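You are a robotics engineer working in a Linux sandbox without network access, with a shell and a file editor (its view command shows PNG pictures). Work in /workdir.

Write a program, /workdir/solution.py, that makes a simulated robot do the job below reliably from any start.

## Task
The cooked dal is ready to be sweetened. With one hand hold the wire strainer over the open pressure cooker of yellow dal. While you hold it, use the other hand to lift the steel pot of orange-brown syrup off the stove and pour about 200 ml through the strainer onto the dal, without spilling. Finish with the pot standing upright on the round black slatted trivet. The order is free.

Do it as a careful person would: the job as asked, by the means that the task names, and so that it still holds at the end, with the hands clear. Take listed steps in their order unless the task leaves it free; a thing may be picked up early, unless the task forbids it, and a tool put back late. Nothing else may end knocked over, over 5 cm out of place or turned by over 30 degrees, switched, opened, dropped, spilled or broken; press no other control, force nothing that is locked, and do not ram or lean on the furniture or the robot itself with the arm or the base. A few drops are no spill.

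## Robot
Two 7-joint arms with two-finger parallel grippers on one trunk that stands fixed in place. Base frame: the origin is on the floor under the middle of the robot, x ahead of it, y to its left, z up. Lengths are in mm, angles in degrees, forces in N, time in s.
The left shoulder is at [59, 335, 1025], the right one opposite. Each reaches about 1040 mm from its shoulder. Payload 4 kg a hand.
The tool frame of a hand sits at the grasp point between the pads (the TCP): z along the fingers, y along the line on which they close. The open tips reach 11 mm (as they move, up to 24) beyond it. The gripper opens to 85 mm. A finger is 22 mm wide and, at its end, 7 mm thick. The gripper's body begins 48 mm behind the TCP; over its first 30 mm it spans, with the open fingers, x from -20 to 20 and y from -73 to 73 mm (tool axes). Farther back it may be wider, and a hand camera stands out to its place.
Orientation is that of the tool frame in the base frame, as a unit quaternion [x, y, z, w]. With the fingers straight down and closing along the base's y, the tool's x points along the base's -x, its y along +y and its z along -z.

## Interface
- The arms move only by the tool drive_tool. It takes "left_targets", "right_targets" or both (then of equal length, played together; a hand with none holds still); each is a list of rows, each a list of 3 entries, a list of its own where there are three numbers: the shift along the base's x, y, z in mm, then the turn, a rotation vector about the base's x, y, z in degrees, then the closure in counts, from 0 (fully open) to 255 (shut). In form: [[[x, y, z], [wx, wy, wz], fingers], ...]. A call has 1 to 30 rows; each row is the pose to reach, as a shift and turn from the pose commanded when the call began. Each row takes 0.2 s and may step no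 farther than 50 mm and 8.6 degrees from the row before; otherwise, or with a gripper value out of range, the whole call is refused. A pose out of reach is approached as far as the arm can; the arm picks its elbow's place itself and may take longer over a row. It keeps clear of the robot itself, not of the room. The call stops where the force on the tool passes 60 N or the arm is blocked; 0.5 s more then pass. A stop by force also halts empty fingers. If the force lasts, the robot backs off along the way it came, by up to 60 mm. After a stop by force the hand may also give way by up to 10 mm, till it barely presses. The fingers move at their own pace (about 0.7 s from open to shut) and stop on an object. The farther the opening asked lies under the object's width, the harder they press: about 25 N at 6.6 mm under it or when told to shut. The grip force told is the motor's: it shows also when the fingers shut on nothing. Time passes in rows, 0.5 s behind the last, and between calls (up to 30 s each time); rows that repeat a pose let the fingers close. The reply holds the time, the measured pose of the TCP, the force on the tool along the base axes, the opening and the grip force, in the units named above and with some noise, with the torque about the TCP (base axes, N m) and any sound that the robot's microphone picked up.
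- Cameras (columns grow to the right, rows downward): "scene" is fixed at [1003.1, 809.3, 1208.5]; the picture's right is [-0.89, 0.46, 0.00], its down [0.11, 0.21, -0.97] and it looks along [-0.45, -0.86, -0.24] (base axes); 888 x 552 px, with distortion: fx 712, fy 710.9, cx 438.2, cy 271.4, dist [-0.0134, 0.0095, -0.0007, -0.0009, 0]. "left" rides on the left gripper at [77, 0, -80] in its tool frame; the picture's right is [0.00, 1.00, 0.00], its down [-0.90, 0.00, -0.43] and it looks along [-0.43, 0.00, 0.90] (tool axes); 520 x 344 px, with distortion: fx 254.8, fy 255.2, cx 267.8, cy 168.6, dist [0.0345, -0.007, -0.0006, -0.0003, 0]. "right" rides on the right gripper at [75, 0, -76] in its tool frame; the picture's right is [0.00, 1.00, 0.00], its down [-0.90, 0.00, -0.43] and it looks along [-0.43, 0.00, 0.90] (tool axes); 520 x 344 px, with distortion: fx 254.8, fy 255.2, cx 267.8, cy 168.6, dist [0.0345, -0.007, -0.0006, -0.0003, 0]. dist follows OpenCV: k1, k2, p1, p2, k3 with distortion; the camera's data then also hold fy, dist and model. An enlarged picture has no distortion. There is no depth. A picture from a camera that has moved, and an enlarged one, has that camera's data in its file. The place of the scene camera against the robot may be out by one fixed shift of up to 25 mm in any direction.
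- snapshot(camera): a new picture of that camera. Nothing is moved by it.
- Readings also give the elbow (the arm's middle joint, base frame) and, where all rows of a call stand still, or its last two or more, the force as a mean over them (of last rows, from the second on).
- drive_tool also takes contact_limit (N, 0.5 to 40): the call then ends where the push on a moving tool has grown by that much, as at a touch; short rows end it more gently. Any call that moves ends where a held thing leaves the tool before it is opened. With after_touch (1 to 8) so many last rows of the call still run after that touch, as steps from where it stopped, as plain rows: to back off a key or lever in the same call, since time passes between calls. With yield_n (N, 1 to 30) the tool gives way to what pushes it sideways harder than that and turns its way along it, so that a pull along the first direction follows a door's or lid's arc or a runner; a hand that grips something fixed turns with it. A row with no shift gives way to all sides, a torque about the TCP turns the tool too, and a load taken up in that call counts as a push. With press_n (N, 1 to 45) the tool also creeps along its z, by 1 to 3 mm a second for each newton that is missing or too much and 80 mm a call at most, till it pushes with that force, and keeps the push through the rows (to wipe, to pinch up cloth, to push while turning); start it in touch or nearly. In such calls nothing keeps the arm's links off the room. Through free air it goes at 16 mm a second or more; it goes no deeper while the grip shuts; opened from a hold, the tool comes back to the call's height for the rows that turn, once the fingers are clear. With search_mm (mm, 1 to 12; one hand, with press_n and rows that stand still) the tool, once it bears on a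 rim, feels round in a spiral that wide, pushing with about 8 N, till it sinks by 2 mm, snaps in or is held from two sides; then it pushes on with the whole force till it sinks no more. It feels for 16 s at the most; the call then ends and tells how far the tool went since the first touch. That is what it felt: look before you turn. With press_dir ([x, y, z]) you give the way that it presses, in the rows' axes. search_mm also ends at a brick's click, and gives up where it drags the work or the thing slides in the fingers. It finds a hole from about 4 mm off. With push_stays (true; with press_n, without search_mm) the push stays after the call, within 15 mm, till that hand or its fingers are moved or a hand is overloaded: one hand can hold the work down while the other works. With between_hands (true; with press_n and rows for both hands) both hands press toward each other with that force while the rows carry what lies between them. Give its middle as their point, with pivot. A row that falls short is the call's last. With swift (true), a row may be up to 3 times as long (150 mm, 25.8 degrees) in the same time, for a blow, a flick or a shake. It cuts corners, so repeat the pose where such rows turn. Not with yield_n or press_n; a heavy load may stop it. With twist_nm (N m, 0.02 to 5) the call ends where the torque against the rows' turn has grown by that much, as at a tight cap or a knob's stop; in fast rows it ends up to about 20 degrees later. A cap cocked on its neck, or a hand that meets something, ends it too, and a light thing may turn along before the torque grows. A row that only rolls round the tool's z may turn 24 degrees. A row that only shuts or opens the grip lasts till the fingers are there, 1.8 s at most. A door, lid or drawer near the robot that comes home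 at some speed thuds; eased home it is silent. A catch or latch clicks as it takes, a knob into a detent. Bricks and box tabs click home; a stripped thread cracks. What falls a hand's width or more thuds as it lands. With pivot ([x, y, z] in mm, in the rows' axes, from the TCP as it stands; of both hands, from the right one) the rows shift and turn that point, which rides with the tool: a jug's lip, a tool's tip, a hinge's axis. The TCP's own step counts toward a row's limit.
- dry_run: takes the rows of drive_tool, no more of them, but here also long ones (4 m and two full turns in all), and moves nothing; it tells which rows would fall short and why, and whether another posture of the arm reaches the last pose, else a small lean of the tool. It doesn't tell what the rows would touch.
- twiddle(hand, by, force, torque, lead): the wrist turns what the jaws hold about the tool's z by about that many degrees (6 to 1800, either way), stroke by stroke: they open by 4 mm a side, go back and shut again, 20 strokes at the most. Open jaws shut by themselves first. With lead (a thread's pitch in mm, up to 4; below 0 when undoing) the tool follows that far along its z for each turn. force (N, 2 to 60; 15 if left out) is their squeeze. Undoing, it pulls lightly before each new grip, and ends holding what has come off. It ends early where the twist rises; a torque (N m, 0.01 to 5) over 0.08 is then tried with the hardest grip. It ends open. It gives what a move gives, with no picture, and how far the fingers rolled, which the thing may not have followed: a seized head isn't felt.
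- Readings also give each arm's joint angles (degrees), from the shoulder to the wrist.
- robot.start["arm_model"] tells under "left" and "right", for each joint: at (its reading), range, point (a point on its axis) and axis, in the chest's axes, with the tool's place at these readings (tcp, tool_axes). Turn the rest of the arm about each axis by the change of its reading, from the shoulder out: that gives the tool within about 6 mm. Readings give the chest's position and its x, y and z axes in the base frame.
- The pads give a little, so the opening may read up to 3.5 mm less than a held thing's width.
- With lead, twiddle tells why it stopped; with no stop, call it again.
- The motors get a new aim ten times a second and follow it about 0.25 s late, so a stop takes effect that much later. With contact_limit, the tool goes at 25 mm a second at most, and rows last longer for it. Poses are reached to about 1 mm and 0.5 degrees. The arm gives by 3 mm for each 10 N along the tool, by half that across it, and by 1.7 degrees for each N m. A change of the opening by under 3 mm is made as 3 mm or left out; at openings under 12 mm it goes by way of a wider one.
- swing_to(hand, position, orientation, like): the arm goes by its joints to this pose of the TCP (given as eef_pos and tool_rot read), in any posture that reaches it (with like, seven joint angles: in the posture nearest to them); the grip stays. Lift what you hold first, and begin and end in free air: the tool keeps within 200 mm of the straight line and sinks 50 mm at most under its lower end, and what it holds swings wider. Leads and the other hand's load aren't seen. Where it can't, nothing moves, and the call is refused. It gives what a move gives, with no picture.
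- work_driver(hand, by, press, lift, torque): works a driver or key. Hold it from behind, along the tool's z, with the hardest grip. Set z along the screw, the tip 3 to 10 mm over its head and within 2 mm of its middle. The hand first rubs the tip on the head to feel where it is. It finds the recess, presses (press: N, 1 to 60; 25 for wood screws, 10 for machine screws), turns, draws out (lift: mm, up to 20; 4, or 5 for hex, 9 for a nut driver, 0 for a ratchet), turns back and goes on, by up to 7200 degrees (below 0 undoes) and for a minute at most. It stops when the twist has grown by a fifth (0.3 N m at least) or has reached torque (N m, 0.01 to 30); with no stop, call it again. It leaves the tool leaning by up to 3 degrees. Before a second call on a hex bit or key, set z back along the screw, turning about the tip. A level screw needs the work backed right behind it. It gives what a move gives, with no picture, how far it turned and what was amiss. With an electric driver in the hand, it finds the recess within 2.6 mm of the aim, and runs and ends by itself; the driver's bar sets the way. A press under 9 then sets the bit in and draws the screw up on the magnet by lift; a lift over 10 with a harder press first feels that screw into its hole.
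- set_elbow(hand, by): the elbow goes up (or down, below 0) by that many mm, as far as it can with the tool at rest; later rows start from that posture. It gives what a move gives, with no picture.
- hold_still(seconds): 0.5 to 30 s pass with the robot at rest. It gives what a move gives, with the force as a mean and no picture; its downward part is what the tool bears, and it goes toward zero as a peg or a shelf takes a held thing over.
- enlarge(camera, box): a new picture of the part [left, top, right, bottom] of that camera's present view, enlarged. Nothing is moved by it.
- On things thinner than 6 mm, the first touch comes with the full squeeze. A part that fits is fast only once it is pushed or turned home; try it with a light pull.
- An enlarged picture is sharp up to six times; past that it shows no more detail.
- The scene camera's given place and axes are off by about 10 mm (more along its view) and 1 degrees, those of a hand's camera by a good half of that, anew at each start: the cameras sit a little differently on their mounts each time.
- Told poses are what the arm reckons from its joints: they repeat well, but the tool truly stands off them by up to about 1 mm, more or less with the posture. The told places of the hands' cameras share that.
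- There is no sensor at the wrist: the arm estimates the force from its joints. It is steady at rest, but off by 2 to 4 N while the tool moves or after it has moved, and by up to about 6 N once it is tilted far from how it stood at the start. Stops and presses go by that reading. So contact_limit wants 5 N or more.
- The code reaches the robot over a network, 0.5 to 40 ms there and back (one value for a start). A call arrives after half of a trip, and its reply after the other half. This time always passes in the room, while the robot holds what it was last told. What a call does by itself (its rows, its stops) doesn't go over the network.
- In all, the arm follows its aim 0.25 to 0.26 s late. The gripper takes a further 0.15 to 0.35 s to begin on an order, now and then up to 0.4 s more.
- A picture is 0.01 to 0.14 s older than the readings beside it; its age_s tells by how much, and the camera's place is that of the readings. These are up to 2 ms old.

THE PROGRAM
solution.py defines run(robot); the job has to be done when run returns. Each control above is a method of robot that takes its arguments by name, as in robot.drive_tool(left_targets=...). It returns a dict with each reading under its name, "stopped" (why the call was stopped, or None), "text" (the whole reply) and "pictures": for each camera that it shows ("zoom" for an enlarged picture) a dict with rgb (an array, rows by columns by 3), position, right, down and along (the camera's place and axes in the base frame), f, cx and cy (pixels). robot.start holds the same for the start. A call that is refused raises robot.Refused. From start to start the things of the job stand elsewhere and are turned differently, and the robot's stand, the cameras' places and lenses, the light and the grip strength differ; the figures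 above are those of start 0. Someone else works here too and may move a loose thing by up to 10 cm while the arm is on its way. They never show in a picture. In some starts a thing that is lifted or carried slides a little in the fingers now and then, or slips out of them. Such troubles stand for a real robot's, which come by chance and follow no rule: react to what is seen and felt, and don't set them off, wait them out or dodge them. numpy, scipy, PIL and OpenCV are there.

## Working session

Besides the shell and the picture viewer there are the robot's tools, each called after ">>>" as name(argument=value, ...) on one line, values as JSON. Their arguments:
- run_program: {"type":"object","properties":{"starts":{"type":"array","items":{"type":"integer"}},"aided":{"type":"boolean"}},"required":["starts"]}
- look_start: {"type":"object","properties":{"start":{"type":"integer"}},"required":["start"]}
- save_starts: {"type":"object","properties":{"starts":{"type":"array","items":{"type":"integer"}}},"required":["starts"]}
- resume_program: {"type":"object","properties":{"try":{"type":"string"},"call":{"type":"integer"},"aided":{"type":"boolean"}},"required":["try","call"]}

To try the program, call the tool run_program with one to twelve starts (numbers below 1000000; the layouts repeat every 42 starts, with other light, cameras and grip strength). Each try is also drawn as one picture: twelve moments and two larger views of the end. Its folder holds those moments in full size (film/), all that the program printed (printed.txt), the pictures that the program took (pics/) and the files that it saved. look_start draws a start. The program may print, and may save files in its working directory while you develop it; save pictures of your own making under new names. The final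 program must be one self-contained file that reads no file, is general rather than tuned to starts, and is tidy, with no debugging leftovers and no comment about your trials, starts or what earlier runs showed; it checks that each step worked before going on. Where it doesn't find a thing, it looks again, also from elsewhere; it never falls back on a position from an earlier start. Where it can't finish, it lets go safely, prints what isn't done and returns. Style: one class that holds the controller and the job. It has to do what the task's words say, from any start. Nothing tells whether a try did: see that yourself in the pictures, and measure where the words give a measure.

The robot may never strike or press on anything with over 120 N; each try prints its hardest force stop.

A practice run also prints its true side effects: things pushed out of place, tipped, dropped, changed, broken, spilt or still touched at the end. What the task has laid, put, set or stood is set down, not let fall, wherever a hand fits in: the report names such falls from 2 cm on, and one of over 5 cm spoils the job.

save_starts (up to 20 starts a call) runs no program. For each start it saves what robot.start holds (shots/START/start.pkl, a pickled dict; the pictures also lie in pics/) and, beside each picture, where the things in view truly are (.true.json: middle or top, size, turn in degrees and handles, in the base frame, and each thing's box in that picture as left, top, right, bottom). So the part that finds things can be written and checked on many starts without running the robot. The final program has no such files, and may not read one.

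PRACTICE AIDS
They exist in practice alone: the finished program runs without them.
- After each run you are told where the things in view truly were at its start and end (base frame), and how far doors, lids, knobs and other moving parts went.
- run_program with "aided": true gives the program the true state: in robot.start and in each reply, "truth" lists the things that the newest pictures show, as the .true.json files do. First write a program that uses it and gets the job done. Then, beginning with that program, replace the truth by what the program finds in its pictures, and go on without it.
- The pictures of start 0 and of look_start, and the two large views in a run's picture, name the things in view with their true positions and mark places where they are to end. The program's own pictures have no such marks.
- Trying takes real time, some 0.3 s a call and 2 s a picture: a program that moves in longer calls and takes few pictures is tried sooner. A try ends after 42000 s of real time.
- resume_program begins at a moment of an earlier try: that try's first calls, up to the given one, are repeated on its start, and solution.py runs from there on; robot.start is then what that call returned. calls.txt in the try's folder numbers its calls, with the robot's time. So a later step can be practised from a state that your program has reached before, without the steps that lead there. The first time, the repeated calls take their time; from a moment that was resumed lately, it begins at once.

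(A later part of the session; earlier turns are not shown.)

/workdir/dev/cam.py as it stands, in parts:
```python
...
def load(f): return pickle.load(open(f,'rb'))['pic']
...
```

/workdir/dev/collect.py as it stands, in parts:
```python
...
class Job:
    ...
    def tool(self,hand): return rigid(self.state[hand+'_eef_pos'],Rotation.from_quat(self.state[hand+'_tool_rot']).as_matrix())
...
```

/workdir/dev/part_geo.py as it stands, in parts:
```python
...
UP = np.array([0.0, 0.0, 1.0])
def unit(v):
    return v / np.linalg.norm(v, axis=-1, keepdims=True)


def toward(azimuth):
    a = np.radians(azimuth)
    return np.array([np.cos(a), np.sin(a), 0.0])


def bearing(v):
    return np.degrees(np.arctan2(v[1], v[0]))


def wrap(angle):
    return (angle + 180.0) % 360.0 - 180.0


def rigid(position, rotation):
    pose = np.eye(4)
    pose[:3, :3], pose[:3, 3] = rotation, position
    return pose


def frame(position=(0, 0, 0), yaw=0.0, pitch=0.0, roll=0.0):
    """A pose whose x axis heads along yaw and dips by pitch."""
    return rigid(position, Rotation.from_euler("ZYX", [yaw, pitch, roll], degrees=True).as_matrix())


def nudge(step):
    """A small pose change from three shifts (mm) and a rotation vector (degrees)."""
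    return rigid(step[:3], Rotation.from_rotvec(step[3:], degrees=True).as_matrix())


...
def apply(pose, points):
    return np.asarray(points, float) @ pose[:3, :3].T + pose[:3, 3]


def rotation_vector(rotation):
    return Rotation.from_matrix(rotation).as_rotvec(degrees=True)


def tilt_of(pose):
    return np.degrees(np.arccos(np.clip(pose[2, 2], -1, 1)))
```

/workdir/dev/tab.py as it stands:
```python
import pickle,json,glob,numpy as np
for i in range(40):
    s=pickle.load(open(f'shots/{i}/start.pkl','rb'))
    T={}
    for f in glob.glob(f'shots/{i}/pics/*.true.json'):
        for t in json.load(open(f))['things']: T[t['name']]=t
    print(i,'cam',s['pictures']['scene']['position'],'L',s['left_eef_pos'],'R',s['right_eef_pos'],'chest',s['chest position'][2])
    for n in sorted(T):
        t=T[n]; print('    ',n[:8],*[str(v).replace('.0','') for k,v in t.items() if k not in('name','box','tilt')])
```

View /workdir/dev/o.png

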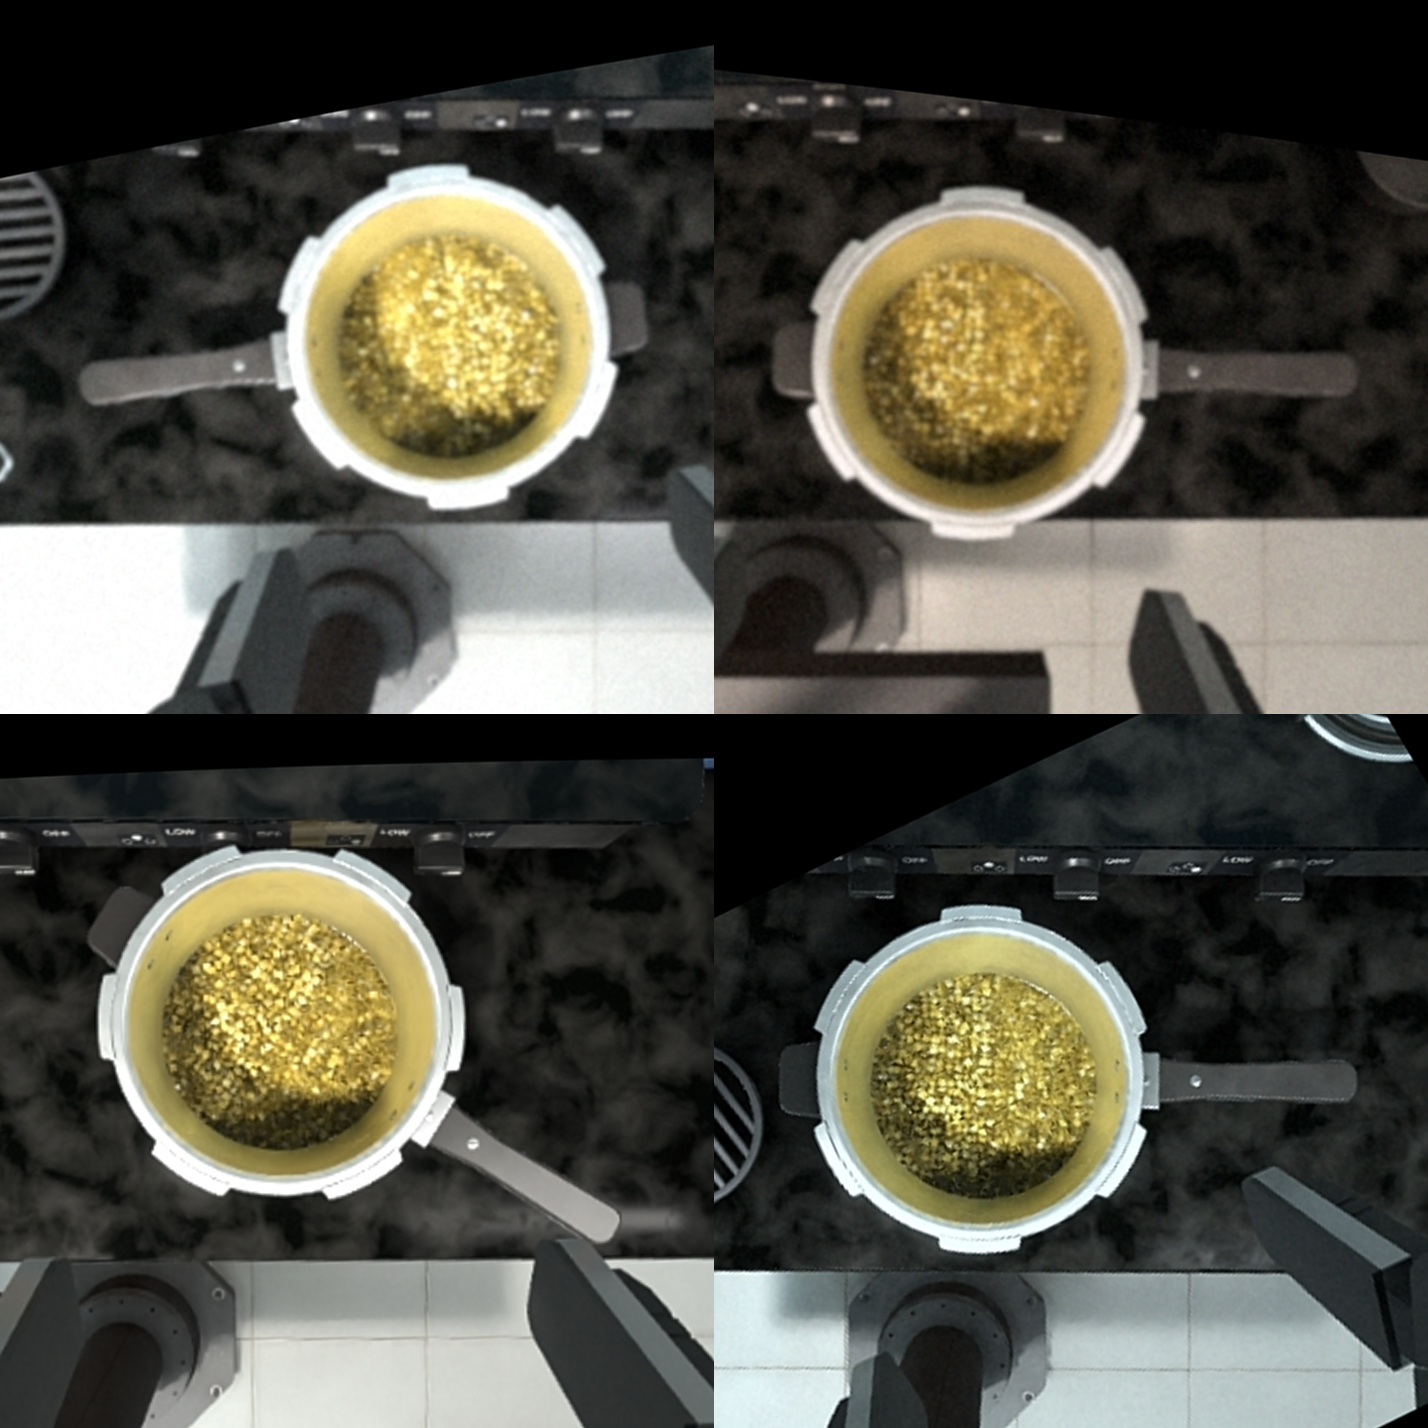

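```bash
cd /workdir; cat > dev/part_see.py <<'E'


def arc(radius, start=0.0, end=360.0, height=0.0, outward=1.0, spacing=5.0):
    """Edge points of a circle, each with the direction from its bright to its dark side."""
    count = max(2, int(np.radians(end - start) * radius / spacing))
    out = np.array([toward(start + (end - start) * (i + 0.5) / count) for i in range(count)])
    return np.hstack([radius * out + height * UP, outward * out])


def bar(start, end, half_width, height=0.0, spacing=5.0):
    """Edge points along both sides of a bright straight strip."""
    start, end = np.array([*start, height]), np.array([*end, height])
    count = max(2, int(np.linalg.norm(end - start) / spacing))
    middle = start + np.outer((np.arange(count) + 0.5) / count, end - start)
    side = np.tile(np.cross(UP, unit(end - start)), (count, 1))
    return np.vstack([np.hstack([middle + half_width * s, s]) for s in (side, -side)])


def wires(*corners):
    """Edge points of a bent wire and of its mirror image."""
    return np.vstack([bar((a[0], s * a[1]), (b[0], s * b[1]), 1.75, -1.0)
                      for a, b in zip(corners, corners[1:]) for s in (1, -1)])


def slat(offset):
    half = np.sqrt(TRIVET_RADIUS ** 2 - offset ** 2) - 16
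    return bar((-half, offset), (half, offset), 4.0, spacing=9.0)


# A thing's frame lies in the middle of its round top, with x along its handle or slats.
THINGS = {
    "pot": SimpleNamespace(
        rim=arc(POT_RADIUS, spacing=3.0), turns=0, above_counter=220, hue=(15, 40),
        detail=arc(73.0, height=-5.0, outward=-1.0), detail_fits=False),
    "cooker": SimpleNamespace(
        rim=arc(100.0, outward=-1.0), turns=360, above_counter=COOKER_HEIGHT, hue=(40, 70), detail_fits=True,
        detail=np.vstack([arc(119.0, a - 10, a + 10) for a in range(30, 360, 60)]
                         + [arc(110.5, a - 13, a + 13) for a in range(60, 360, 60)]
                         + [arc(119.0, -7, 7, -5.0, spacing=2.5), bar((150, 0), (255, 0), 14.0, -14.0)])),
    "strainer": SimpleNamespace(
        rim=arc(STRAINER_RADIUS, 10, 350), turns=360, above_counter=STRAINER_HEIGHT, hue=None, detail_fits=True,
        detail=np.vstack([bar((60, 0), (87, 0), 6.5), wires((103, 5.7), (131, 13.5), (185, 14.7)),
                          wires((-60, 11.5), (-77, 9.7))])),
    "trivet": SimpleNamespace(
        rim=arc(TRIVET_RADIUS), turns=180, above_counter=TRIVET_HEIGHT, hue=None, detail_fits=True,
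        detail=np.vstack([slat(18.5 * k) for k in range(-3, 4)])),
}


def project(view, camera, points):
    """Pixel positions of points; those behind the camera land far outside the picture."""
    local = (points - camera[:3, 3]) @ camera[:3, :3]
    flat = np.clip(local[..., :2] / np.maximum(local[..., 2:], 1.0), -1.5, 1.5)
    x, y = flat[..., 0], flat[..., 1]
    k1, k2, p1, p2, k3 = view.dist
    r2 = x * x + y * y
    gain = 1 + r2 * (k1 + r2 * (k2 + r2 * k3))
    x, y = x * gain + 2 * p1 * x * y + p2 * (r2 + 2 * x * x), y * gain + p1 * (r2 + 2 * y * y) + 2 * p2 * x * y
    pixels = np.stack([x, y], axis=-1) * view.focal + view.centre
    return np.where((np.abs(flat) < 1.5).all(axis=-1, keepdims=True), pixels, -1e3)


def in_picture(view, pixels, margin=3):
    height, width = view.rgb.shape[:2]
    return ((pixels >= margin) & (pixels < np.array([width, height]) - 1 - margin)).all(axis=-1)


def sample(image, pixels):
    return map_coordinates(image, [pixels[..., 1], pixels[..., 0]], order=1, mode="nearest")


def projected_edges(view, camera, pose, outline):
    """Where an outline lies in a picture, and its bright-to-dark directions there."""
    points, normals = apply(pose, outline[:, :3]), outline[:, 3:] @ pose[:3, :3].T
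    pixels = project(view, camera, points)
    along = project(view, camera, points + np.cross(pose[:3, 2], normals)) - pixels
    across = np.column_stack([along[:, 1], -along[:, 0]]) + 1e-9
    side = np.sum(across * (project(view, camera, points + normals) - pixels), axis=1)
    return pixels, unit(across) * np.where(side < 0, -1, 1)[:, None]


def snap_to_edges(view, camera, pose, outline, reach):
    """Finds the strongest edge within reach (mm) of each outline point."""
    pixels, normals = projected_edges(view, camera, pose, outline)
    reach = max(2.0, reach * view.focal[0] / np.linalg.norm(pose[:3, 3] - camera[:3, 3]))
    steps = np.arange(-reach, reach + 0.1, 0.2)
    profile = sample(view.grey, pixels[:, None] + steps[:, None] * normals[:, None])
    slope = -gaussian_filter1d(profile, 4.0, order=1, mode="nearest") / 0.2
    best = np.argmax(slope * (1 - 0.3 * (steps / reach) ** 2), axis=1)
    for _ in range(3):
        near = np.clip(best[:, None] + np.arange(-2, 3), 0, len(steps) - 1)
        best = np.take_along_axis(near, np.argmax(np.take_along_axis(slope, near, 1), axis=1)[:, None], 1)[:, 0]
    strength = slope[np.arange(len(best)), best]
    good = in_picture(view, pixels) & (strength > 2.5) & (np.abs(steps[best]) < reach - 0.5)
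    return good, pixels + steps[best, None] * normals, normals, strength / (strength + 8.0 + 1e-9)


def top_view(view, camera, height, centre, half, scale):
    """Edge directions (x, y) of the picture as laid on a level plane, and the plane's grid."""
    ticks = np.arange(-half, half + 0.1, scale)
    grid = np.stack(np.meshgrid(centre[0] + ticks, centre[1] + ticks, [height], indexing="ij"), axis=-1)[:, :, 0]
    pixels = project(view, camera, grid)
    blur = 0.4 * scale * view.focal[0] / np.linalg.norm(np.array([*centre[:2], height]) - camera[:3, 3])
    image = sample(cv2.GaussianBlur(view.grey, (0, 0), max(blur, 0.5)), pixels)
    slope = -np.stack(np.gradient(cv2.GaussianBlur(image, (0, 0), 0.8)), axis=-1)
    slope *= in_picture(view, pixels)[..., None]
    return (slope / (np.linalg.norm(slope, axis=-1, keepdims=True) + 4.0)).astype(np.float32), grid


def round_things(view, camera, rim, height, centre, half):
    """Likely middles of level rims near a place and height, best first."""
    scale, found = 2.5, []
    field, grid = top_view(view, camera, height, centre, half + 130, scale)
    sizes = np.arange(0.86, 1.15, 0.02)
    scores = []
    for size in sizes:
        cells = np.rint(rim[:, :2] * size / scale).astype(int)
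        edge = np.abs(cells).max()
        kernel = np.zeros((2 * edge + 1, 2 * edge + 1, 2), np.float32)
        np.add.at(kernel, (cells[:, 0] + edge, cells[:, 1] + edge), rim[:, 3:5] / len(rim))
        scores.append(sum(cv2.filter2D(field[..., k], -1, kernel[..., k], borderType=cv2.BORDER_CONSTANT)
                          for k in range(2)))
    scores = np.array(scores)
    best = scores.max(axis=0) * (np.abs(grid[..., :2] - centre[:2]).max(axis=-1) <= half)
    for i, j in np.argwhere((best == maximum_filter(best, 15)) & (best > 0.2)):
        size = sizes[np.argmax(scores[:, i, j])]
        found.append((best[i, j], camera[:3, 3] + (grid[i, j] - camera[:3, 3]) / size))
    return [place for _, place in sorted(found, key=lambda f: -f[0])[:6]]


def agreement(view, camera, pose, outline):
    """How well the picture shows an outline, from -1 to 1; parts out of view count as nothing."""
    pixels, normals = projected_edges(view, camera, pose, outline)
    slope = np.column_stack([sample(s, pixels) for s in view.slope])
    along = -np.sum(slope * normals, axis=1) / (np.linalg.norm(slope, axis=1) + 2.0)
    return float(np.mean(along * in_picture(view, pixels)))


def share_of_hue(view, camera, pose, hue):
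    """The share of a vessel's mouth that shows a strong colour within the given hues."""
    pixels = project(view, camera, apply(pose, np.vstack([arc(r)[:, :3] for r in (15, 35, 55)])))
    colour = np.stack([sample(view.rgb[..., k].astype(np.float32), pixels) for k in range(3)], axis=-1)
    h, s, _ = cv2.cvtColor(colour[None] / 255, cv2.COLOR_RGB2HSV)[0].T
    return np.mean((h > hue[0]) & (h < hue[1]) & (s > 0.3) & in_picture(view, pixels))


def make_view(picture, hand, tool):
    rgb = np.asarray(picture["rgb"])
    grey = rgb[..., 2].astype(np.float32)
    smooth = cv2.GaussianBlur(grey, (0, 0), 1.0)
    return SimpleNamespace(
        hand=hand, tool=tool, rgb=rgb, grey=grey, slope=np.gradient(smooth)[::-1],
        focal=np.array([picture["f"], picture.get("fy", picture["f"])]),
        centre=np.array([picture["cx"], picture["cy"]]), dist=np.array(picture.get("dist", np.zeros(5))))


def fit(views, mount, pose, outline, spread, mount_spread=None, reaches=(6, 3, 2)):
    """Moves a thing's pose, and the camera's mount if it has a spread, till the outline lies on the edges.

    The spreads tell how far each of the six pose terms may be expected to be off.
    Returns the pose, the mount and the share of the outline that was found on an edge.
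    """
    spreads = np.r_[spread, [] if mount_spread is None else mount_spread]

    def placed(terms):
        step = terms * spreads
        return pose @ nudge(step[:6]), mount if mount_spread is None else mount @ nudge(step[6:])

    def misses(terms, matches):
        thing, on_tool = placed(terms)
        points = apply(thing, outline[:, :3])
        return [np.sum((project(v, v.tool @ on_tool, points[good]) - at[good]) * normals[good], axis=1)
                * np.linalg.norm(thing[:3, 3] - (v.tool @ on_tool)[:3, 3]) / v.focal[0]
                for v, (good, at, normals, _) in zip(views, matches)]

    terms = np.zeros(len(spreads))
    for reach in reaches:
        thing, on_tool = placed(terms)
        matches = [snap_to_edges(v, v.tool @ on_tool, thing, outline, reach) for v in views]
        weights = np.concatenate([weight[good] for good, _, _, weight in matches])
        for _ in range(4):
            miss = np.concatenate(misses(terms, matches))
            slopes = np.column_stack([(np.concatenate(misses(terms + 1e-3 * e, matches)) - miss) / 1e-3
                                      for e in np.eye(len(terms))])
            trust = weights / (1 + (miss / (0.3 * reach)) ** 2)
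            terms -= np.linalg.solve(slopes.T * trust @ slopes + np.eye(len(terms)), slopes.T * trust @ miss + terms)
    on_edge = sum(np.sum(np.abs(m) < 1.2) for m in misses(terms, matches))
    return (*placed(terms), on_edge / (len(outline) * len(views)))


def outline_of(name):
    thing = THINGS[name]
    return np.vstack([thing.rim, thing.detail]) if thing.detail_fits else thing.rim


def detect(view, mount, name, around, half):
    """The pose of a thing that stands within half (mm) of a place, or None."""
    thing, camera, best = THINGS[name], view.tool @ mount, (0.0, None)
    for place in round_things(view, camera, thing.rim, around[2], around, half):
        pose = fit([view], mount, frame(place), thing.rim, (10, 10, 20, 0, 0, 0), reaches=(4,))[0]
        if thing.hue and share_of_hue(view, camera, pose, thing.hue) < 0.5:
            continue
        if thing.turns:
            pose = max((pose @ frame(yaw=yaw) for yaw in np.arange(0, thing.turns, 2.0)),
                       key=lambda p: agreement(view, camera, p, thing.detail))
            pose = fit([view], mount, pose, outline_of(name), (10, 10, 20, 0, 0, 5), reaches=(3, 2))[0]
        score = min(agreement(view, camera, pose, thing.rim), agreement(view, camera, pose, thing.detail))
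        best = max(best, (score, pose), key=lambda b: b[0])
    return best
E
cat > dev/part_const.py <<'E'
from types import SimpleNamespace
POT_RADIUS, POT_HEIGHT = 90.0, 74.0
COOKER_HEIGHT = 116.0
STRAINER_RADIUS, STRAINER_HEIGHT = 56.7, 49.0
TRIVET_RADIUS, TRIVET_HEIGHT = 76.5, 15.0
E
cat > dev/vt.py <<'E'
import pickle,time
exec(open('/workdir/dev/part_geo.py').read()+open('/workdir/dev/part_const.py').read()+open('/workdir/dev/part_see.py').read())
np.set_printoptions(precision=1,suppress=True,linewidth=200)
def truth_pose(T,name):
    key={'pot':'steel pot','cooker':'pressure cooker','strainer':'wire strainer','trivet':'trivet'}[name]
    t=[t for t in T if t['name']==key]
    if not t: return None
    t=t[0]; c=np.array(t['centre'])-{'cooker':64,'strainer':58}.get(name,0)*toward(t['yaw']); c[2]=t['foot_top_z'][1]
    return frame(c,t['yaw'])
def nominal(e):
    c=e['pic']; return np.linalg.inv(e['tool'])@rigid(c['position'],np.column_stack([c['right'],c['down'],c['along']]))
def logs(s):
    L=pickle.load(open(f'/workdir/runs/010_start{s}/log.pkl','rb')); T=sum([e['truth'] for e in L],[])
    return {e['hand'][0]+e['tag']:e for e in L},T
SS=(0,3,8,12,21,31,33,35)
E
cat > dev/t1.py <<'E'
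exec(open('/workdir/dev/vt.py').read())
for s in SS:
    L,T=logs(s); print('start',s)
    for tag,names in (('rover0',['cooker','pot','trivet','strainer']),('rover1',['pot','trivet','cooker']),('lover0',['strainer','trivet','cooker'])):
        e=L[tag]; v=make_view(e['pic'],e['hand'],e['tool']); out=[]
        for n in names:
            t0=time.time(); sc,p=detect(v,nominal(e),n,np.array([650,-150 if tag[0]=='r' else 200,800+THINGS[n].above_counter]),450); tp=truth_pose(T,n)
            out.append(f'{n[:4]} {sc:.2f} '+('' if p is None else f'{p[:3,3]-tp[:3,3]} {wrap(bearing(p[:3,0])-bearing(tp[:3,0])):.0f}'))
        print('  ',tag,' | '.join(out),f'{time.time()-t0:.1f}s')
E
python3 dev/t1.py
```

```text
start 0
   rover0 cook 0.80 [-3.4  4.5 -9. ] 0 | pot 0.00  | triv 0.46 [ -6.5   2.9 -14.8] -178 | stra 0.17 [  91.1 -556.6  -71.3] -165 0.6s
   rover1 pot 0.82 [ 4.5  8.1 -5.8] 90 | triv 0.65 [  9.1   9.  -13.1] -179 | cook 0.00  0.4s
   lover0 stra 0.93 [  1.2  -4.8 -14. ] 1 | triv 0.79 [ 2.1 -5.6 -9.2] -179 | cook 0.00  0.4s
start 3
   rover0 cook 0.90 [7.6 0.2 3.4] 0 | pot 0.48 [-2.5 -7.6  2.4] 90 | triv 0.43 [ 5.2 -8.5 -2.2] 178 | stra 0.14 [ 538.2 -239.5  -99.1] -33 0.6s
   rover1 pot 0.83 [ 1.7 -5.4 -2.2] 90 | triv 0.67 [ 5.9 -4.9 -9.5] 180 | cook 0.00  0.4s
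   lover0 stra 0.94 [-2.6 -0.2 -7.6] 0 | triv 0.80 [-1.8 -1.4 -3.5] -180 | cook 0.00  0.4s
start 8
   rover0 cook 0.81 [-4.3  2.  18.5] 0 | pot 0.00  | triv 0.10 [-238.5 -738.6  -49.8] -98 | stra 0.16 [ 168.1 -497.8    5.8] 84 0.6s
   rover1 pot 0.81 [-5.1 -3.4  8.6] 90 | triv 0.10 [  55.  -544.9   -2. ] 146 | cook 0.00  0.4s
   lover0 stra 0.93 [ 5.2 -0.5  3.8] 1 | triv 0.78 [ 4.2 -2.7  8. ] 179 | cook 0.00  0.4s
start 12
   rover0 cook 0.82 [-2.6  2.9 15.6] -2 | pot 0.00  | triv 0.09 [ 409.5 -343.4   33. ] -33 | stra 0.21 [ 145.7 -180.1  -62.1] 151 0.6s
   rover1 pot 0.90 [-3.2 -1.3 10.7] 90 | triv 0.39 [ 2.4  3.5 11.5] 180 | cook 0.00  0.4s
   lover0 stra 0.13 [ 552.8 -183.4  -84.1] -49 | triv 0.77 [-8.3 -3.6  3.3] -180 | cook 0.00  0.4s
start 21
   rover0 cook 0.61 [  4.7 -10.1   0.6] -0 | pot 0.00  | triv 0.07 [ 557.6 -336.7    7.1] -39 | stra 0.20 [ 398.3 -997.4  -83.3] 12 0.6s
   rover1 pot 0.84 [ 4.2 -4.4 -9.1] 90 | triv 0.12 [ 105.2 -277.4  -21. ] 34 | cook 0.00  0.4s
   lover0 stra 0.93 [-0.4 -2.6 -8.9] 0 | triv 0.78 [ 1.1 -4.4 -6.2] -0 | cook 0.00  0.4s
start 31
   rover0 cook 0.75 [-0.5 -5.8 15.4] 123 | pot 0.00  | triv 0.09 [  20.4 -766.5   46.3] -179 | stra 0.17 [ -58.2 -476.2  -55.3] 165 0.5s
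   rover1 pot 0.83 [-5.9 -8.6  7.1] 90 | triv 0.06 [ 407.1 -321.3  -89.8] -119 | cook 0.23 [ -8.7  -1.8 -50.5] 117 0.4s
   lover0 stra 0.90 [-4.8 -7.8 -1. ] -0 | triv 0.76 [-2.9 -7.7 -3.8] 179 | cook 0.00  0.4s
start 33
   rover0 cook 0.81 [ 0.1 -0.5 13.3] -0 | pot 0.00  | triv 0.11 [  51.9 -492.8  -55.1] -148 | stra 0.20 [  33.7 -289.2  -22. ] 111 0.6s
   rover1 pot 0.82 [ 0.1 -3.5  6.3] 90 | triv 0.09 [  82.2 -469.6   37. ] -68 | cook 0.00  0.4s
   lover0 stra 0.78 [-2.7  4.  15.6] -0 | triv 0.75 [-3.   3.8 18.4] 0 | cook 0.00  0.4s
start 35
   rover0 cook 0.70 [-5.   2.4 15.5] -1 | pot 0.00  | triv 0.11 [ 475.4 -506.5  -87. ] -55 | stra 0.20 [ 151.1 -348.7  -81.8] 173 0.6s
   rover1 pot 0.88 [-3.8  2.2 10.1] 90 | triv 0.09 [   3.7 -550.2  -89.4] -17 | cook 0.00  0.4s
   lover0 stra 0.93 [11.9  4.2 -8.3] -0 | triv 0.85 [11.6  4.1 -4.9] 0 | cook 0.00  0.4s
```

```bash
cd /workdir; python3 - <<'E'
import pickle,numpy as np,cv2
ims=[]
for s,tags in ((31,['rover0','rcooker','lover0']),(12,['lover0','lstr0','rover0'])):
    L={e['hand'][0]+e['tag']:e for e in pickle.load(open(f'runs/010_start{s}/log.pkl','rb'))}
    ims.append(np.hstack([L[t]['pic']['rgb'][:344] for t in tags]))
cv2.imwrite('dev/o.png',np.vstack(ims)[...,::-1])
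E
python3 dev/tab.py | grep -v knob | awk '/cam/{printf "\n%s ",$1; next}{printf "%s ",$0}' | python3 -c "
import sys,re
for l in sys.stdin:
    if not l.strip(): continue
    i=l.split()[0]
    o=[]
    for k in ('pressure','steel','trivet','wire'):
        m=re.search(k+r'[^\[]*\[([^\]]*)\] \[[^\]]*\] (-?\d+)',l)
        o.append(k[:2]+' '+(' '.join(m.group(1).replace(',','').split()[:2])+' y'+m.group(2) if m else '-'))
    print(i,*o,sep=' | ')
"
```

```text
0 | pr 585 -170 y97 | st 919 50 y-90 | tr 695 188 y-85 | wi 507 272 y-95
1 | pr 600 -214 y-90 | st 919 0 y-90 | tr 671 285 y179 | wi 510 317 y96
2 | pr 550 -214 y-90 | st 869 0 y-90 | tr 636 253 y-14 | wi 460 82 y-90
3 | pr 463 -452 y-92 | st 819 -50 y-90 | tr 588 87 y-2 | wi 478 280 y4
4 | pr 550 -264 y-90 | st 869 -50 y-90 | tr 633 64 y-85 | wi 557 297 y3
5 | pr 550 -264 y-90 | st 869 -50 y-90 | tr 642 251 y77 | wi 460 32 y-90
6 | pr 550 -164 y-90 | st 869 50 y-90 | tr 503 364 y-89 | wi 568 183 y13
7 | pr 571 -248 y-82 | st 869 50 y-90 | tr 635 145 y-164 | wi 460 132 y-90
8 | pr 596 -371 y-122 | st 919 -50 y-90 | tr 674 290 y-89 | wi 483 244 y86
9 | pr 550 -214 y-90 | st 869 0 y-90 | tr 511 342 y-50 | wi 460 82 y-90
10 | pr 535 -141 y96 | st 819 50 y-90 | tr 497 377 y-96 | wi 522 189 y-1
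11 | pr 614 -209 y-84 | st 869 0 y-90 | tr 635 271 y-79 | wi 437 214 y80
12 | pr 544 -309 y-104 | st 819 50 y-90 | tr 591 182 y-152 | wi 404 182 y85
13 | pr 539 -311 y-93 | st 919 0 y-90 | tr 687 322 y-86 | wi 525 126 y-90
14 | pr 500 -164 y-90 | st 819 50 y-90 | tr 592 321 y26 | wi 410 132 y-90
15 | pr 500 -164 y-90 | st 819 50 y-90 | tr 580 189 y151 | wi 410 132 y-90
16 | pr 563 -193 y-101 | st 919 0 y-90 | tr 670 150 y-90 | wi 501 338 y96
17 | pr 534 -158 y97 | st 869 0 y-90 | tr 636 297 y61 | wi 463 221 y90
18 | pr 601 -313 y-76 | st 869 0 y-90 | tr 632 264 y-3 | wi 460 82 y-90
19 | pr 550 -264 y-90 | st 869 -50 y-90 | tr 632 188 y152 | wi 460 32 y-90
20 | pr 534 -442 y-122 | st 869 -50 y-90 | tr 535 -62 y-69 | wi 431 247 y86
21 | pr 550 -164 y-90 | st 869 50 y-90 | tr 515 172 y38 | wi 546 400 y16
22 | pr 550 -214 y-90 | st 869 0 y-90 | tr 620 277 y-173 | wi 519 106 y0
23 | pr 550 -214 y-90 | st 869 0 y-90 | tr 617 305 y87 | wi 460 82 y-90
24 | pr 500 -164 y-90 | st 819 50 y-90 | tr 577 162 y169 | wi 410 132 y-90
25 | pr 550 -214 y-90 | st 869 0 y-90 | tr 642 361 y-64 | wi 460 82 y-90
26 | pr 550 -214 y-90 | st 869 0 y-90 | tr 550 332 y165 | wi 460 82 y-90
27 | pr 600 -164 y-90 | st 919 50 y-90 | tr 691 182 y-58 | wi 510 132 y-90
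28 | pr 600 -214 y-90 | st 919 0 y-90 | tr 676 214 y-177 | wi 510 82 y-90
29 | pr 550 -264 y-90 | st 869 -50 y-90 | tr 629 45 y-85 | wi 455 124 y86
30 | pr 476 -311 y-89 | st 869 0 y-90 | tr 632 291 y-8 | wi 460 82 y-90
31 | pr 581 -254 y-85 | st 869 50 y-90 | tr 526 404 y-160 | wi 626 147 y-89
32 | pr 485 -335 y-122 | st 819 0 y-90 | tr 593 197 y66 | wi 410 82 y-90
33 | pr 601 -264 y-91 | st 869 -50 y-90 | tr 560 305 y161 | wi 505 114 y169
34 | pr 560 -377 y-86 | st 869 0 y-90 | tr 635 302 y-155 | wi 484 20 y135
35 | pr 533 -259 y-101 | st 869 50 y-90 | tr 577 395 y135 | wi 589 169 y9
36 | pr 557 -353 y-64 | st 869 -50 y-90 | tr 624 183 y4 | wi 467 299 y88
37 | pr 500 -264 y-90 | st 819 -50 y-90 | tr 580 261 y178 | wi 403 118 y88
38 | pr 600 -164 y-90 | st 919 50 y-90 | tr 685 179 y133 | wi 510 132 y-90
39 | pr 604 -306 y-89 | st 919 50 y-90 | tr 681 381 y-21 | wi 510 132 y-90
```

View /workdir/dev/o.png

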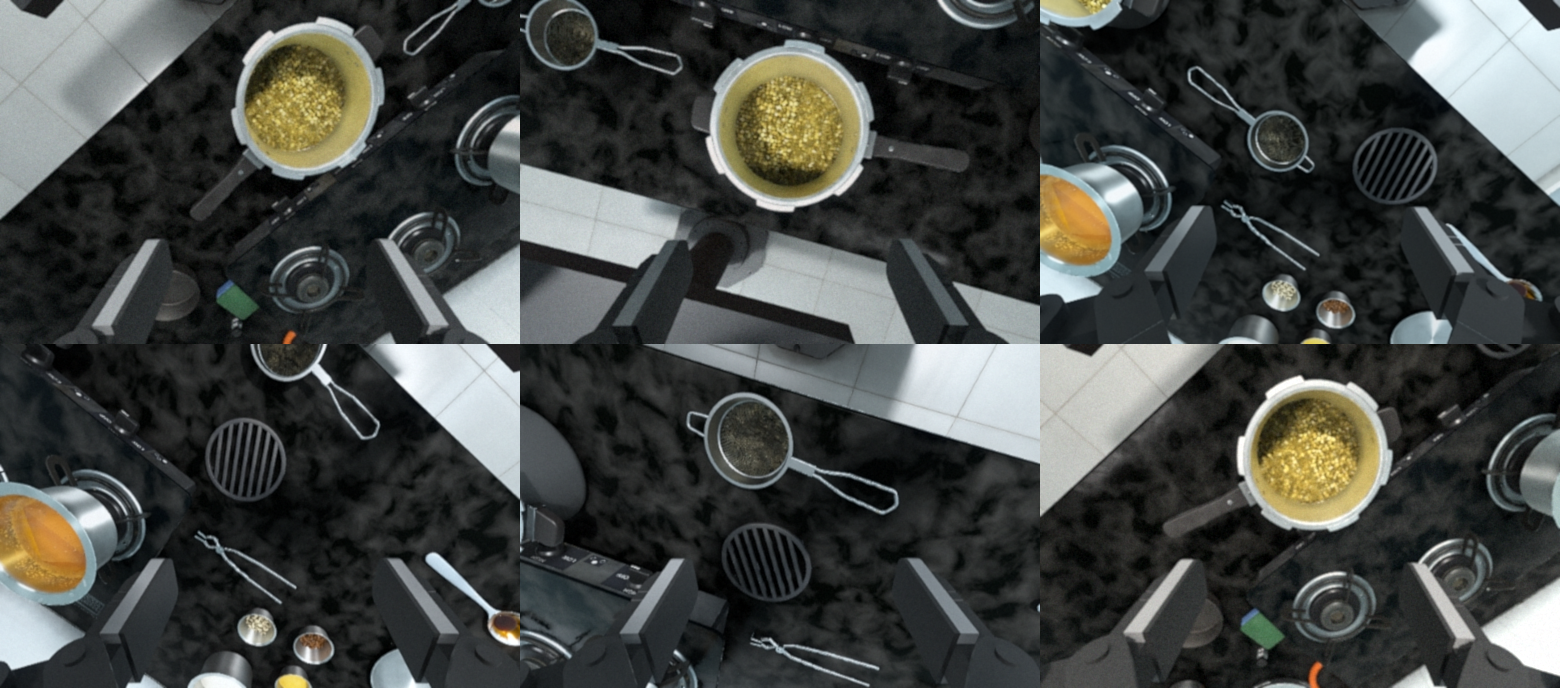

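```bash
cd /workdir; cat > dev/t2.py <<'E'
exec(open('/workdir/dev/vt.py').read())
import sys
MS=(4,4,10,0.6,0.6,0.6)
def cal(L,tags,name,tp):
    m=nominal(L[tags[0]]); V=[make_view(L[t]['pic'],'x',L[t]['tool']) for t in tags]
    sc,p=detect(V[0],m,name,tp[:3,3]+[10,-10,10],60)
    yaw=5 if THINGS[name].turns else 0
    p,m2,share=fit(V,m,p,outline_of(name),(15,15,20,0.3,0.3,yaw),MS,reaches=(22,12,6,3,2,2))
    return V,p,m,m2,share
if __name__=='__main__':
  for s in SS:
    L,T=logs(s); 
    for tags,name,others in ((['rpot2','rpot0','rpot1'],'pot',[('rcooker','cooker'),('rover0','cooker'),('rover1','pot')]),(['lstr0','lstr1','lstr2'],'strainer',[('lover0','trivet'),('lwatch','trivet')])):
        tp=truth_pose(T,name); t0=time.time()
        V,p,m,m2,share=cal(L,tags,name,tp); d=np.linalg.inv(m)@m2
        out=f'{s:2d} {name[:4]} err {p[:3,3]-tp[:3,3]} tilt {tilt_of(p):.1f} share {share:.2f} mount {d[:3,3]} {rotation_vector(d[:3,:3])} {time.time()-t0:.1f}s'
        for tag,n in others:
            e=L[tag]; tp=truth_pose(T,n); sc,q=detect(make_view(e['pic'],'x',e['tool']),m2,n,tp[:3,3]+[10,10,0],80)
            out+=f' | {n[:2]} {sc:.2f} {q[:3,3]-tp[:3,3]} {wrap(bearing(q[:3,0])-bearing(tp[:3,0])):.0f}'
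        print(out)
E
python3 dev/t2.py
```

```text
 0 pot err [-1.  -0.9  0.2] tilt 0.0 share 0.89 mount [ -1.6   4.4 -16.2] [-0.6 -0.1  0.2] 0.2s | co 0.86 [-0.8  0.2  8.7] 0 | co 0.75 [-4.5 -0.8  6.7] -57 | po 0.82 [-5.3 -2.2  2.7] 90
 0 stra err [-1.9  0.8 -1.5] tilt 0.2 share 0.99 mount [  0.6   2.4 -11.1] [-0.3  0.6 -0.5] 0.3s | tr 0.79 [-0.2  2.2  1.1] -178 | tr 0.59 [-0.7  1.7  2.3] -179
 3 pot err [ 4.8  1.6 -5. ] tilt 0.1 share 0.98 mount [ 0.5 -4.7  1.2] [ 0.6 -0.   0. ] 0.1s | co 0.86 [ 1.2 -0.   2. ] 0 | co 0.89 [0.8 6.4 6.5] 0 | po 0.83 [ 3.1  2.6 -0.9] 90
 3 stra err [-0.5  0.3 -1.7] tilt 0.0 share 1.00 mount [-2.8  1.  -3.3] [-0.2  0.1  0.4] 0.3s | tr 0.80 [-1.1 -1.4 -0.2] 180 | tr 0.75 [-0.3  1.1  0.5] 180
 8 pot err [-1.6 -0.5  2.5] tilt 0.1 share 0.96 mount [-5.6 -2.   7.2] [ 0.1  0.5 -0. ] 0.2s | co 0.82 [ 0.   0.7 11.3] -0 | co 0.81 [-5.6  1.1 11. ] 0 | po 0.81 [-3.8  0.5  3.2] 90
 8 stra err [-0.6  0.6 -2.1] tilt 0.1 share 0.98 mount [ 1.4 -2.5  3.9] [0.2 0.3 0.7] 0.3s | tr 0.77 [ 0.5 -3.4  1.8] 179 | tr 0.73 [-0.5  0.4 -0.3] 179
12 pot err [ 3.6  0.9 -2.6] tilt 0.2 share 0.99 mount [ 1.2 -1.1 11. ] [-0.2 -0.4 -0.5] 0.2s | co 0.85 [ 2.1 -0.7  3.8] -1 | co 0.82 [-0.4 -0.   4.3] -1 | po 0.90 [ 2.5  0.8 -0.1] 90
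12 stra err [-0.  -0.1 -5.4] tilt 0.2 share 0.98 mount [-1.1  2.8  8.7] [-0.3 -0.5  0.8] 0.3s | tr 0.76 [ 0.2 -2.2 -1.9] 180 | tr 0.70 [ 0.9 -2.5 -2.8] 179
21 pot err [-2.3 -0.1  2.1] tilt 0.3 share 0.99 mount [ -0.3  -3.4 -13.8] [0.1 0.1 0.2] 0.2s | co 0.83 [-1.1  0.6 11.7] -1 | co 0.61 [-3.2 -5.8 12.5] -0 | po 0.84 [-3.8 -0.7  2.7] 90
21 stra err [-0.6  0.9 -1.5] tilt 0.1 share 1.00 mount [-1.8  6.2 -5.5] [0.2 0.5 0.4] 0.4s | tr 0.78 [-0.1 -0.3 -0.1] -0 | tr 0.68 [-1.4  0.2  0.8] -0
31 pot err [-1.4 -0.8 -0.4] tilt 0.1 share 1.00 mount [-2.4 -6.5  6.4] [-0.1  0.2 -0.3] 0.1s | co 0.83 [-1.6 -0.2  8.4] 0 | co 0.80 [-5.3 -3.3  7.6] 0 | po 0.83 [-4.3 -1.3  0.2] 90
31 stra err [ 0.4 -1.2 -1.2] tilt 0.2 share 0.99 mount [-0.4  6.3 -1.3] [-0.2  0.1 -0.3] 0.3s | tr 0.76 [ 0.3 -2.7  0.1] 180 | tr 0.78 [ 0.1 -0.2  1.5] 180
33 pot err [ 4.4  0.8 -4.4] tilt 0.1 share 0.98 mount [-1.5 -3.6  8.7] [ 0.3 -0.3 -0.2] 0.2s | co 0.82 [ 1.9 -0.1  1.8] -1 | co 0.81 [-2.9 -1.1  2.2] -1 | po 0.82 [ 3.   2.7 -3.2] 90
33 stra err [-1.   0.1 -1. ] tilt 0.1 share 1.00 mount [-6.4 -0.  15.8] [ 0.8  0.5 -0. ] 0.4s | tr 0.75 [-0.7 -0.5  2. ] 0 | tr 0.78 [-1.2  0.3  0.1] 0
35 pot err [ 0.3 -0.2 -0.2] tilt 0.2 share 0.96 mount [-4.6 -0.7  6.8] [-0.6  0.4 -0.8] 0.2s | co 0.81 [ 0.4 -1.9  8.6] 1 | co 0.70 [-2.6 -3.5  8.7] 0 | po 0.88 [-1.4 -0.5  1.3] 90
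35 stra err [ 0.8  0.8 -0.9] tilt 0.1 share 1.00 mount [ -0.7   1.  -10.2] [ 1.   0.4 -0. ] 0.2s | tr 0.82 [0.4 0.2 0.3] 0 | tr 0.68 [-0.5  1.6 -0.3] 1
```

```bash
cd /workdir; cat > dev/t3.py <<'E'
exec(open('/workdir/dev/t2.py').read().split('if __name__')[0])
# per start: mount + per-part radius/height offsets, with things fixed at truth (prior 0.5 mm); per-view arm error 0.5mm/0.1deg
parts={'pot':{'rim':arc(90,spacing=3.),'in':arc(73,height=-5,outward=-1.)},
 'cooker':{'in':arc(100,outward=-1.),'lug':np.vstack([arc(119.0, a - 10, a + 10) for a in range(30, 360, 60)]),'out':np.vstack([arc(110.5, a - 13, a + 13) for a in range(60, 360, 60)])},
 'strainer':{'rim':arc(56.7,10,350)},'trivet':{'rim':arc(76.5)}}
def run(s,obs,name0,tags0):
    L,T=logs(s); V,p,m,m2,_=cal(L,tags0,name0,truth_pose(T,name0)); M=[]; keys=[]
    for tag,n in obs:
        e=L[tag]; v=make_view(e['pic'],'x',e['tool']); tp=truth_pose(T,n)
        q=fit([v],m2,tp,outline_of(n),(10,10,15,0,0,0),reaches=(10,5,3))[0]
        for k,o in parts[n].items():
            g,at,no,w=snap_to_edges(v,v.tool@m2,q,o,3)
            if (n,k) not in keys: keys.append((n,k))
            M.append((tag,v,tp,o[g],at[g],no[g],keys.index((n,k))))
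    tags=sorted({x[0] for x in M})
    def res(x,sep=False):
        mm=m@nudge(x[:6]); r=[]; off=x[6:6+2*len(keys)].reshape(-1,2); ve=x[6+2*len(keys):].reshape(-1,3)
        for tag,v,tp,o,at,no,k in M:
            P=apply(tp,o[:,:3]+off[k,0]*unit(o[:,:3]*[1,1,0])+off[k,1]*UP)+ve[tags.index(tag)]; c=v.tool@mm
            r.append(np.sum((project(v,c,P)-at)*no,1)*np.linalg.norm(tp[:3,3]-c[:3,3])/v.focal[0]/0.8)
        if sep: return r
        return np.concatenate(r+[x[:6]/MS,off[:,0]/3,off[:,1]/[1 if k[1]=='rim' else 4 for k in keys],ve.ravel()/0.5])
    x=least_squares(res,np.zeros(6+2*len(keys)+3*len(tags)),loss='soft_l1').x
    print(s,x[:6],*[f'{k[0][:2]}.{k[1]} {x[6+2*i:8+2*i]}' for i,k in enumerate(keys)],'viewerr',np.linalg.norm(x[6+2*len(keys):].reshape(-1,3),axis=1))
for s in SS: run(s,[('rpot0','pot'),('rpot1','pot'),('rpot2','pot'),('rover1','pot'),('rcooker','cooker'),('rover0','cooker')],'pot',['rpot2','rpot0','rpot1'])
for s in SS: run(s,[('lstr0','strainer'),('lstr1','strainer'),('lstr2','strainer'),('lover0','trivet'),('lwatch','trivet')],'strainer',['lstr0','lstr1','lstr2'])
E
python3 dev/t3.py
```

```text
0 [ -2.9   3.9 -18.7  -0.7   0.1   0.5] po.rim [ 1.5 -1. ] po.in [ 0.4 -0.8] co.in [ 2.9 -2.8] co.lug [ 4.3 -0.7] co.out [ 5.1 -1. ] viewerr [0.7 0.9 0.7 0.4 0.5 0.5]
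3 [-0.2 -2.2 -8.   0.6 -0.   0.1] po.rim [0.8 0.6] po.in [0.1 0.7] co.in [ 3.  -1.6] co.lug [3.4 0.9] co.out [4.5 0. ] viewerr [0.8 0.5 1.6 0.4 0.3 0.6]
8 [-6.  -2.2  8.7  0.1  0.6  0. ] po.rim [ 0.7 -0.3] po.in [0.3 0.2] co.in [ 2.7 -1.4] co.lug [3.  0.6] co.out [ 4.4 -0.2] viewerr [0.4 0.7 0.7 0.6 0.9 0.2]
12 [ 0.3  0.6  4.4 -0.2 -0.3 -0.9] po.rim [0.8 0.9] po.in [0.2 1. ] co.in [1.9 1.4] co.lug [2.6 3.3] co.out [3.8 2.2] viewerr [1.  0.8 0.6 0.9 0.9 0.5]
21 [ -0.2  -4.5 -11.9  -0.    0.2  -0.1] po.rim [ 0.5 -0.5] po.in [0.2 0. ] co.in [ 3.1 -2.9] co.lug [ 3.1 -0.7] co.out [ 4.7 -1.8] viewerr [0.4 0.4 0.7 0.5 0.6 0.4]
31 [-3.3 -7.4  6.  -0.2  0.3  0.2] po.rim [ 0.9 -1.8] po.in [ 0.3 -1.5] co.in [ 3.1 -4.7] co.lug [ 4.1 -3. ] co.out [ 5.  -3.5] viewerr [0.8 1.1 1.  0.1 0.5 0.3]
33 [-2.2 -1.5  2.   0.2 -0.3 -0.2] po.rim [0.3 0. ] po.in [0.1 0.4] co.in [ 2.5 -2.1] co.lug [ 2.9 -0.1] co.out [ 4.3 -1. ] viewerr [0.6 1.  0.4 1.2 0.2 0.1]
35 [-5.4 -0.   5.9 -0.6  0.4 -0.3] po.rim [ 0.6 -0.5] po.in [ 0.2 -0.1] co.in [ 2.8 -1.8] co.lug [ 3.2 -0.1] co.out [ 4.6 -1.2] viewerr [1.7 2.2 0.6 0.7 0.4 0.3]
0 [-0.3  0.4 -8.2 -0.5  0.5  0.6] st.rim [-0.5 -1.1] tr.rim [-0.  -0.2] viewerr [0.9 0.8 0.7 0.6 0.7]
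3 [-3.4  0.3 -0.1 -0.2  0.3 -0.1] st.rim [-0.9 -0.1] tr.rim [-0.4 -0.4] viewerr [0.1 0.2 0.  0.3 0.3]
8 [-0.3 -2.4  1.   0.2  0.7 -0.2] st.rim [ 0.3 -0.5] tr.rim [ 0.9 -0.2] viewerr [0.6 0.3 0.4 0.7 0.4]
12 [-4.3  3.   4.8 -0.5  0.1  0.2] st.rim [-0.1 -1.1] tr.rim [ 0.3 -0.1] viewerr [0.9 0.1 0.7 0.7 0.5]
21 [-1.7  4.4 -3.   0.1  0.5  0.3] st.rim [-0.7 -0.2] tr.rim [-0.4  0.5] viewerr [0.5 0.5 0.4 1.4 0.8]
31 [-2.2  5.9 -6.  -0.5  0.4 -0.3] st.rim [0.6 0.1] tr.rim [1.  1.1] viewerr [0.2 0.6 0.3 0.9 0.2]
33 [-6.6  0.6 11.7  0.8  0.4  0.1] st.rim [ 0.8 -0.6] tr.rim [ 1.2 -0.1] viewerr [0.3 0.6 0.2 0.5 0.5]
35 [ -0.1   0.5 -11.    1.    0.4  -0.4] st.rim [-0.  -0.1] tr.rim [ 0.4 -0.7] viewerr [0.5 0.5 0.5 1.3 0.7]
```

```bash
cd /workdir; python3 - <<'E'
import re
s=open('dev/part_see.py').read()
s=s.replace('rim=arc(POT_RADIUS, spacing=3.0)','rim=arc(90.7, height=-0.5, spacing=3.0)')
s=s.replace('arc(100.0, outward=-1.0)','arc(102.8, height=-2.0, outward=-1.0)').replace('arc(119.0, a - 10','arc(122.3, a - 10').replace('arc(110.5, a - 13, a + 13)','arc(115.0, a - 13, a + 13, -1.0)').replace('arc(119.0, -7, 7, -5.0','arc(124.0, -7, 7, -5.0')
open('dev/part_see.py','w').write(s)
E
cat > dev/t4.py <<'E'
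exec(open('/workdir/dev/t2.py').read().split('if __name__')[0])
rows=[]
for s in SS:
    L,T=logs(s); V,p,m,m2,_=cal(L,['rpot2','rpot0','rpot1'],'pot',truth_pose(T,'pot')); ims=[]
    for v in V[:2]:
        q=fit([v],m2,p,outline_of('pot'),(3,3,3,0,0,0),reaches=(3,2))[0]; c=v.tool@m2
        az=bearing(q[:3,3]-c[:3,3]); a=np.radians(az+np.arange(110,-110,-0.3)); h=np.arange(0,-70,-0.4)
        P=q[:3,3]+np.stack([69.5*np.cos(a)[None]+0*h[:,None],69.5*np.sin(a)[None]+0*h[:,None],h[:,None]+0*a[None]],-1)
        uv=project(v,c,P).astype(np.float32); im=cv2.remap(v.rgb,uv[...,0],uv[...,1],cv2.INTER_CUBIC)
        for k in range(0,70,10): im[int(k/0.4),::12]=255
        ims.append(im)
    rows.append(np.hstack(ims))
cv2.imwrite('/workdir/dev/o.png',np.vstack(rows)[...,::-1])
E
python3 dev/t4.py
```

```text
(no output)
```

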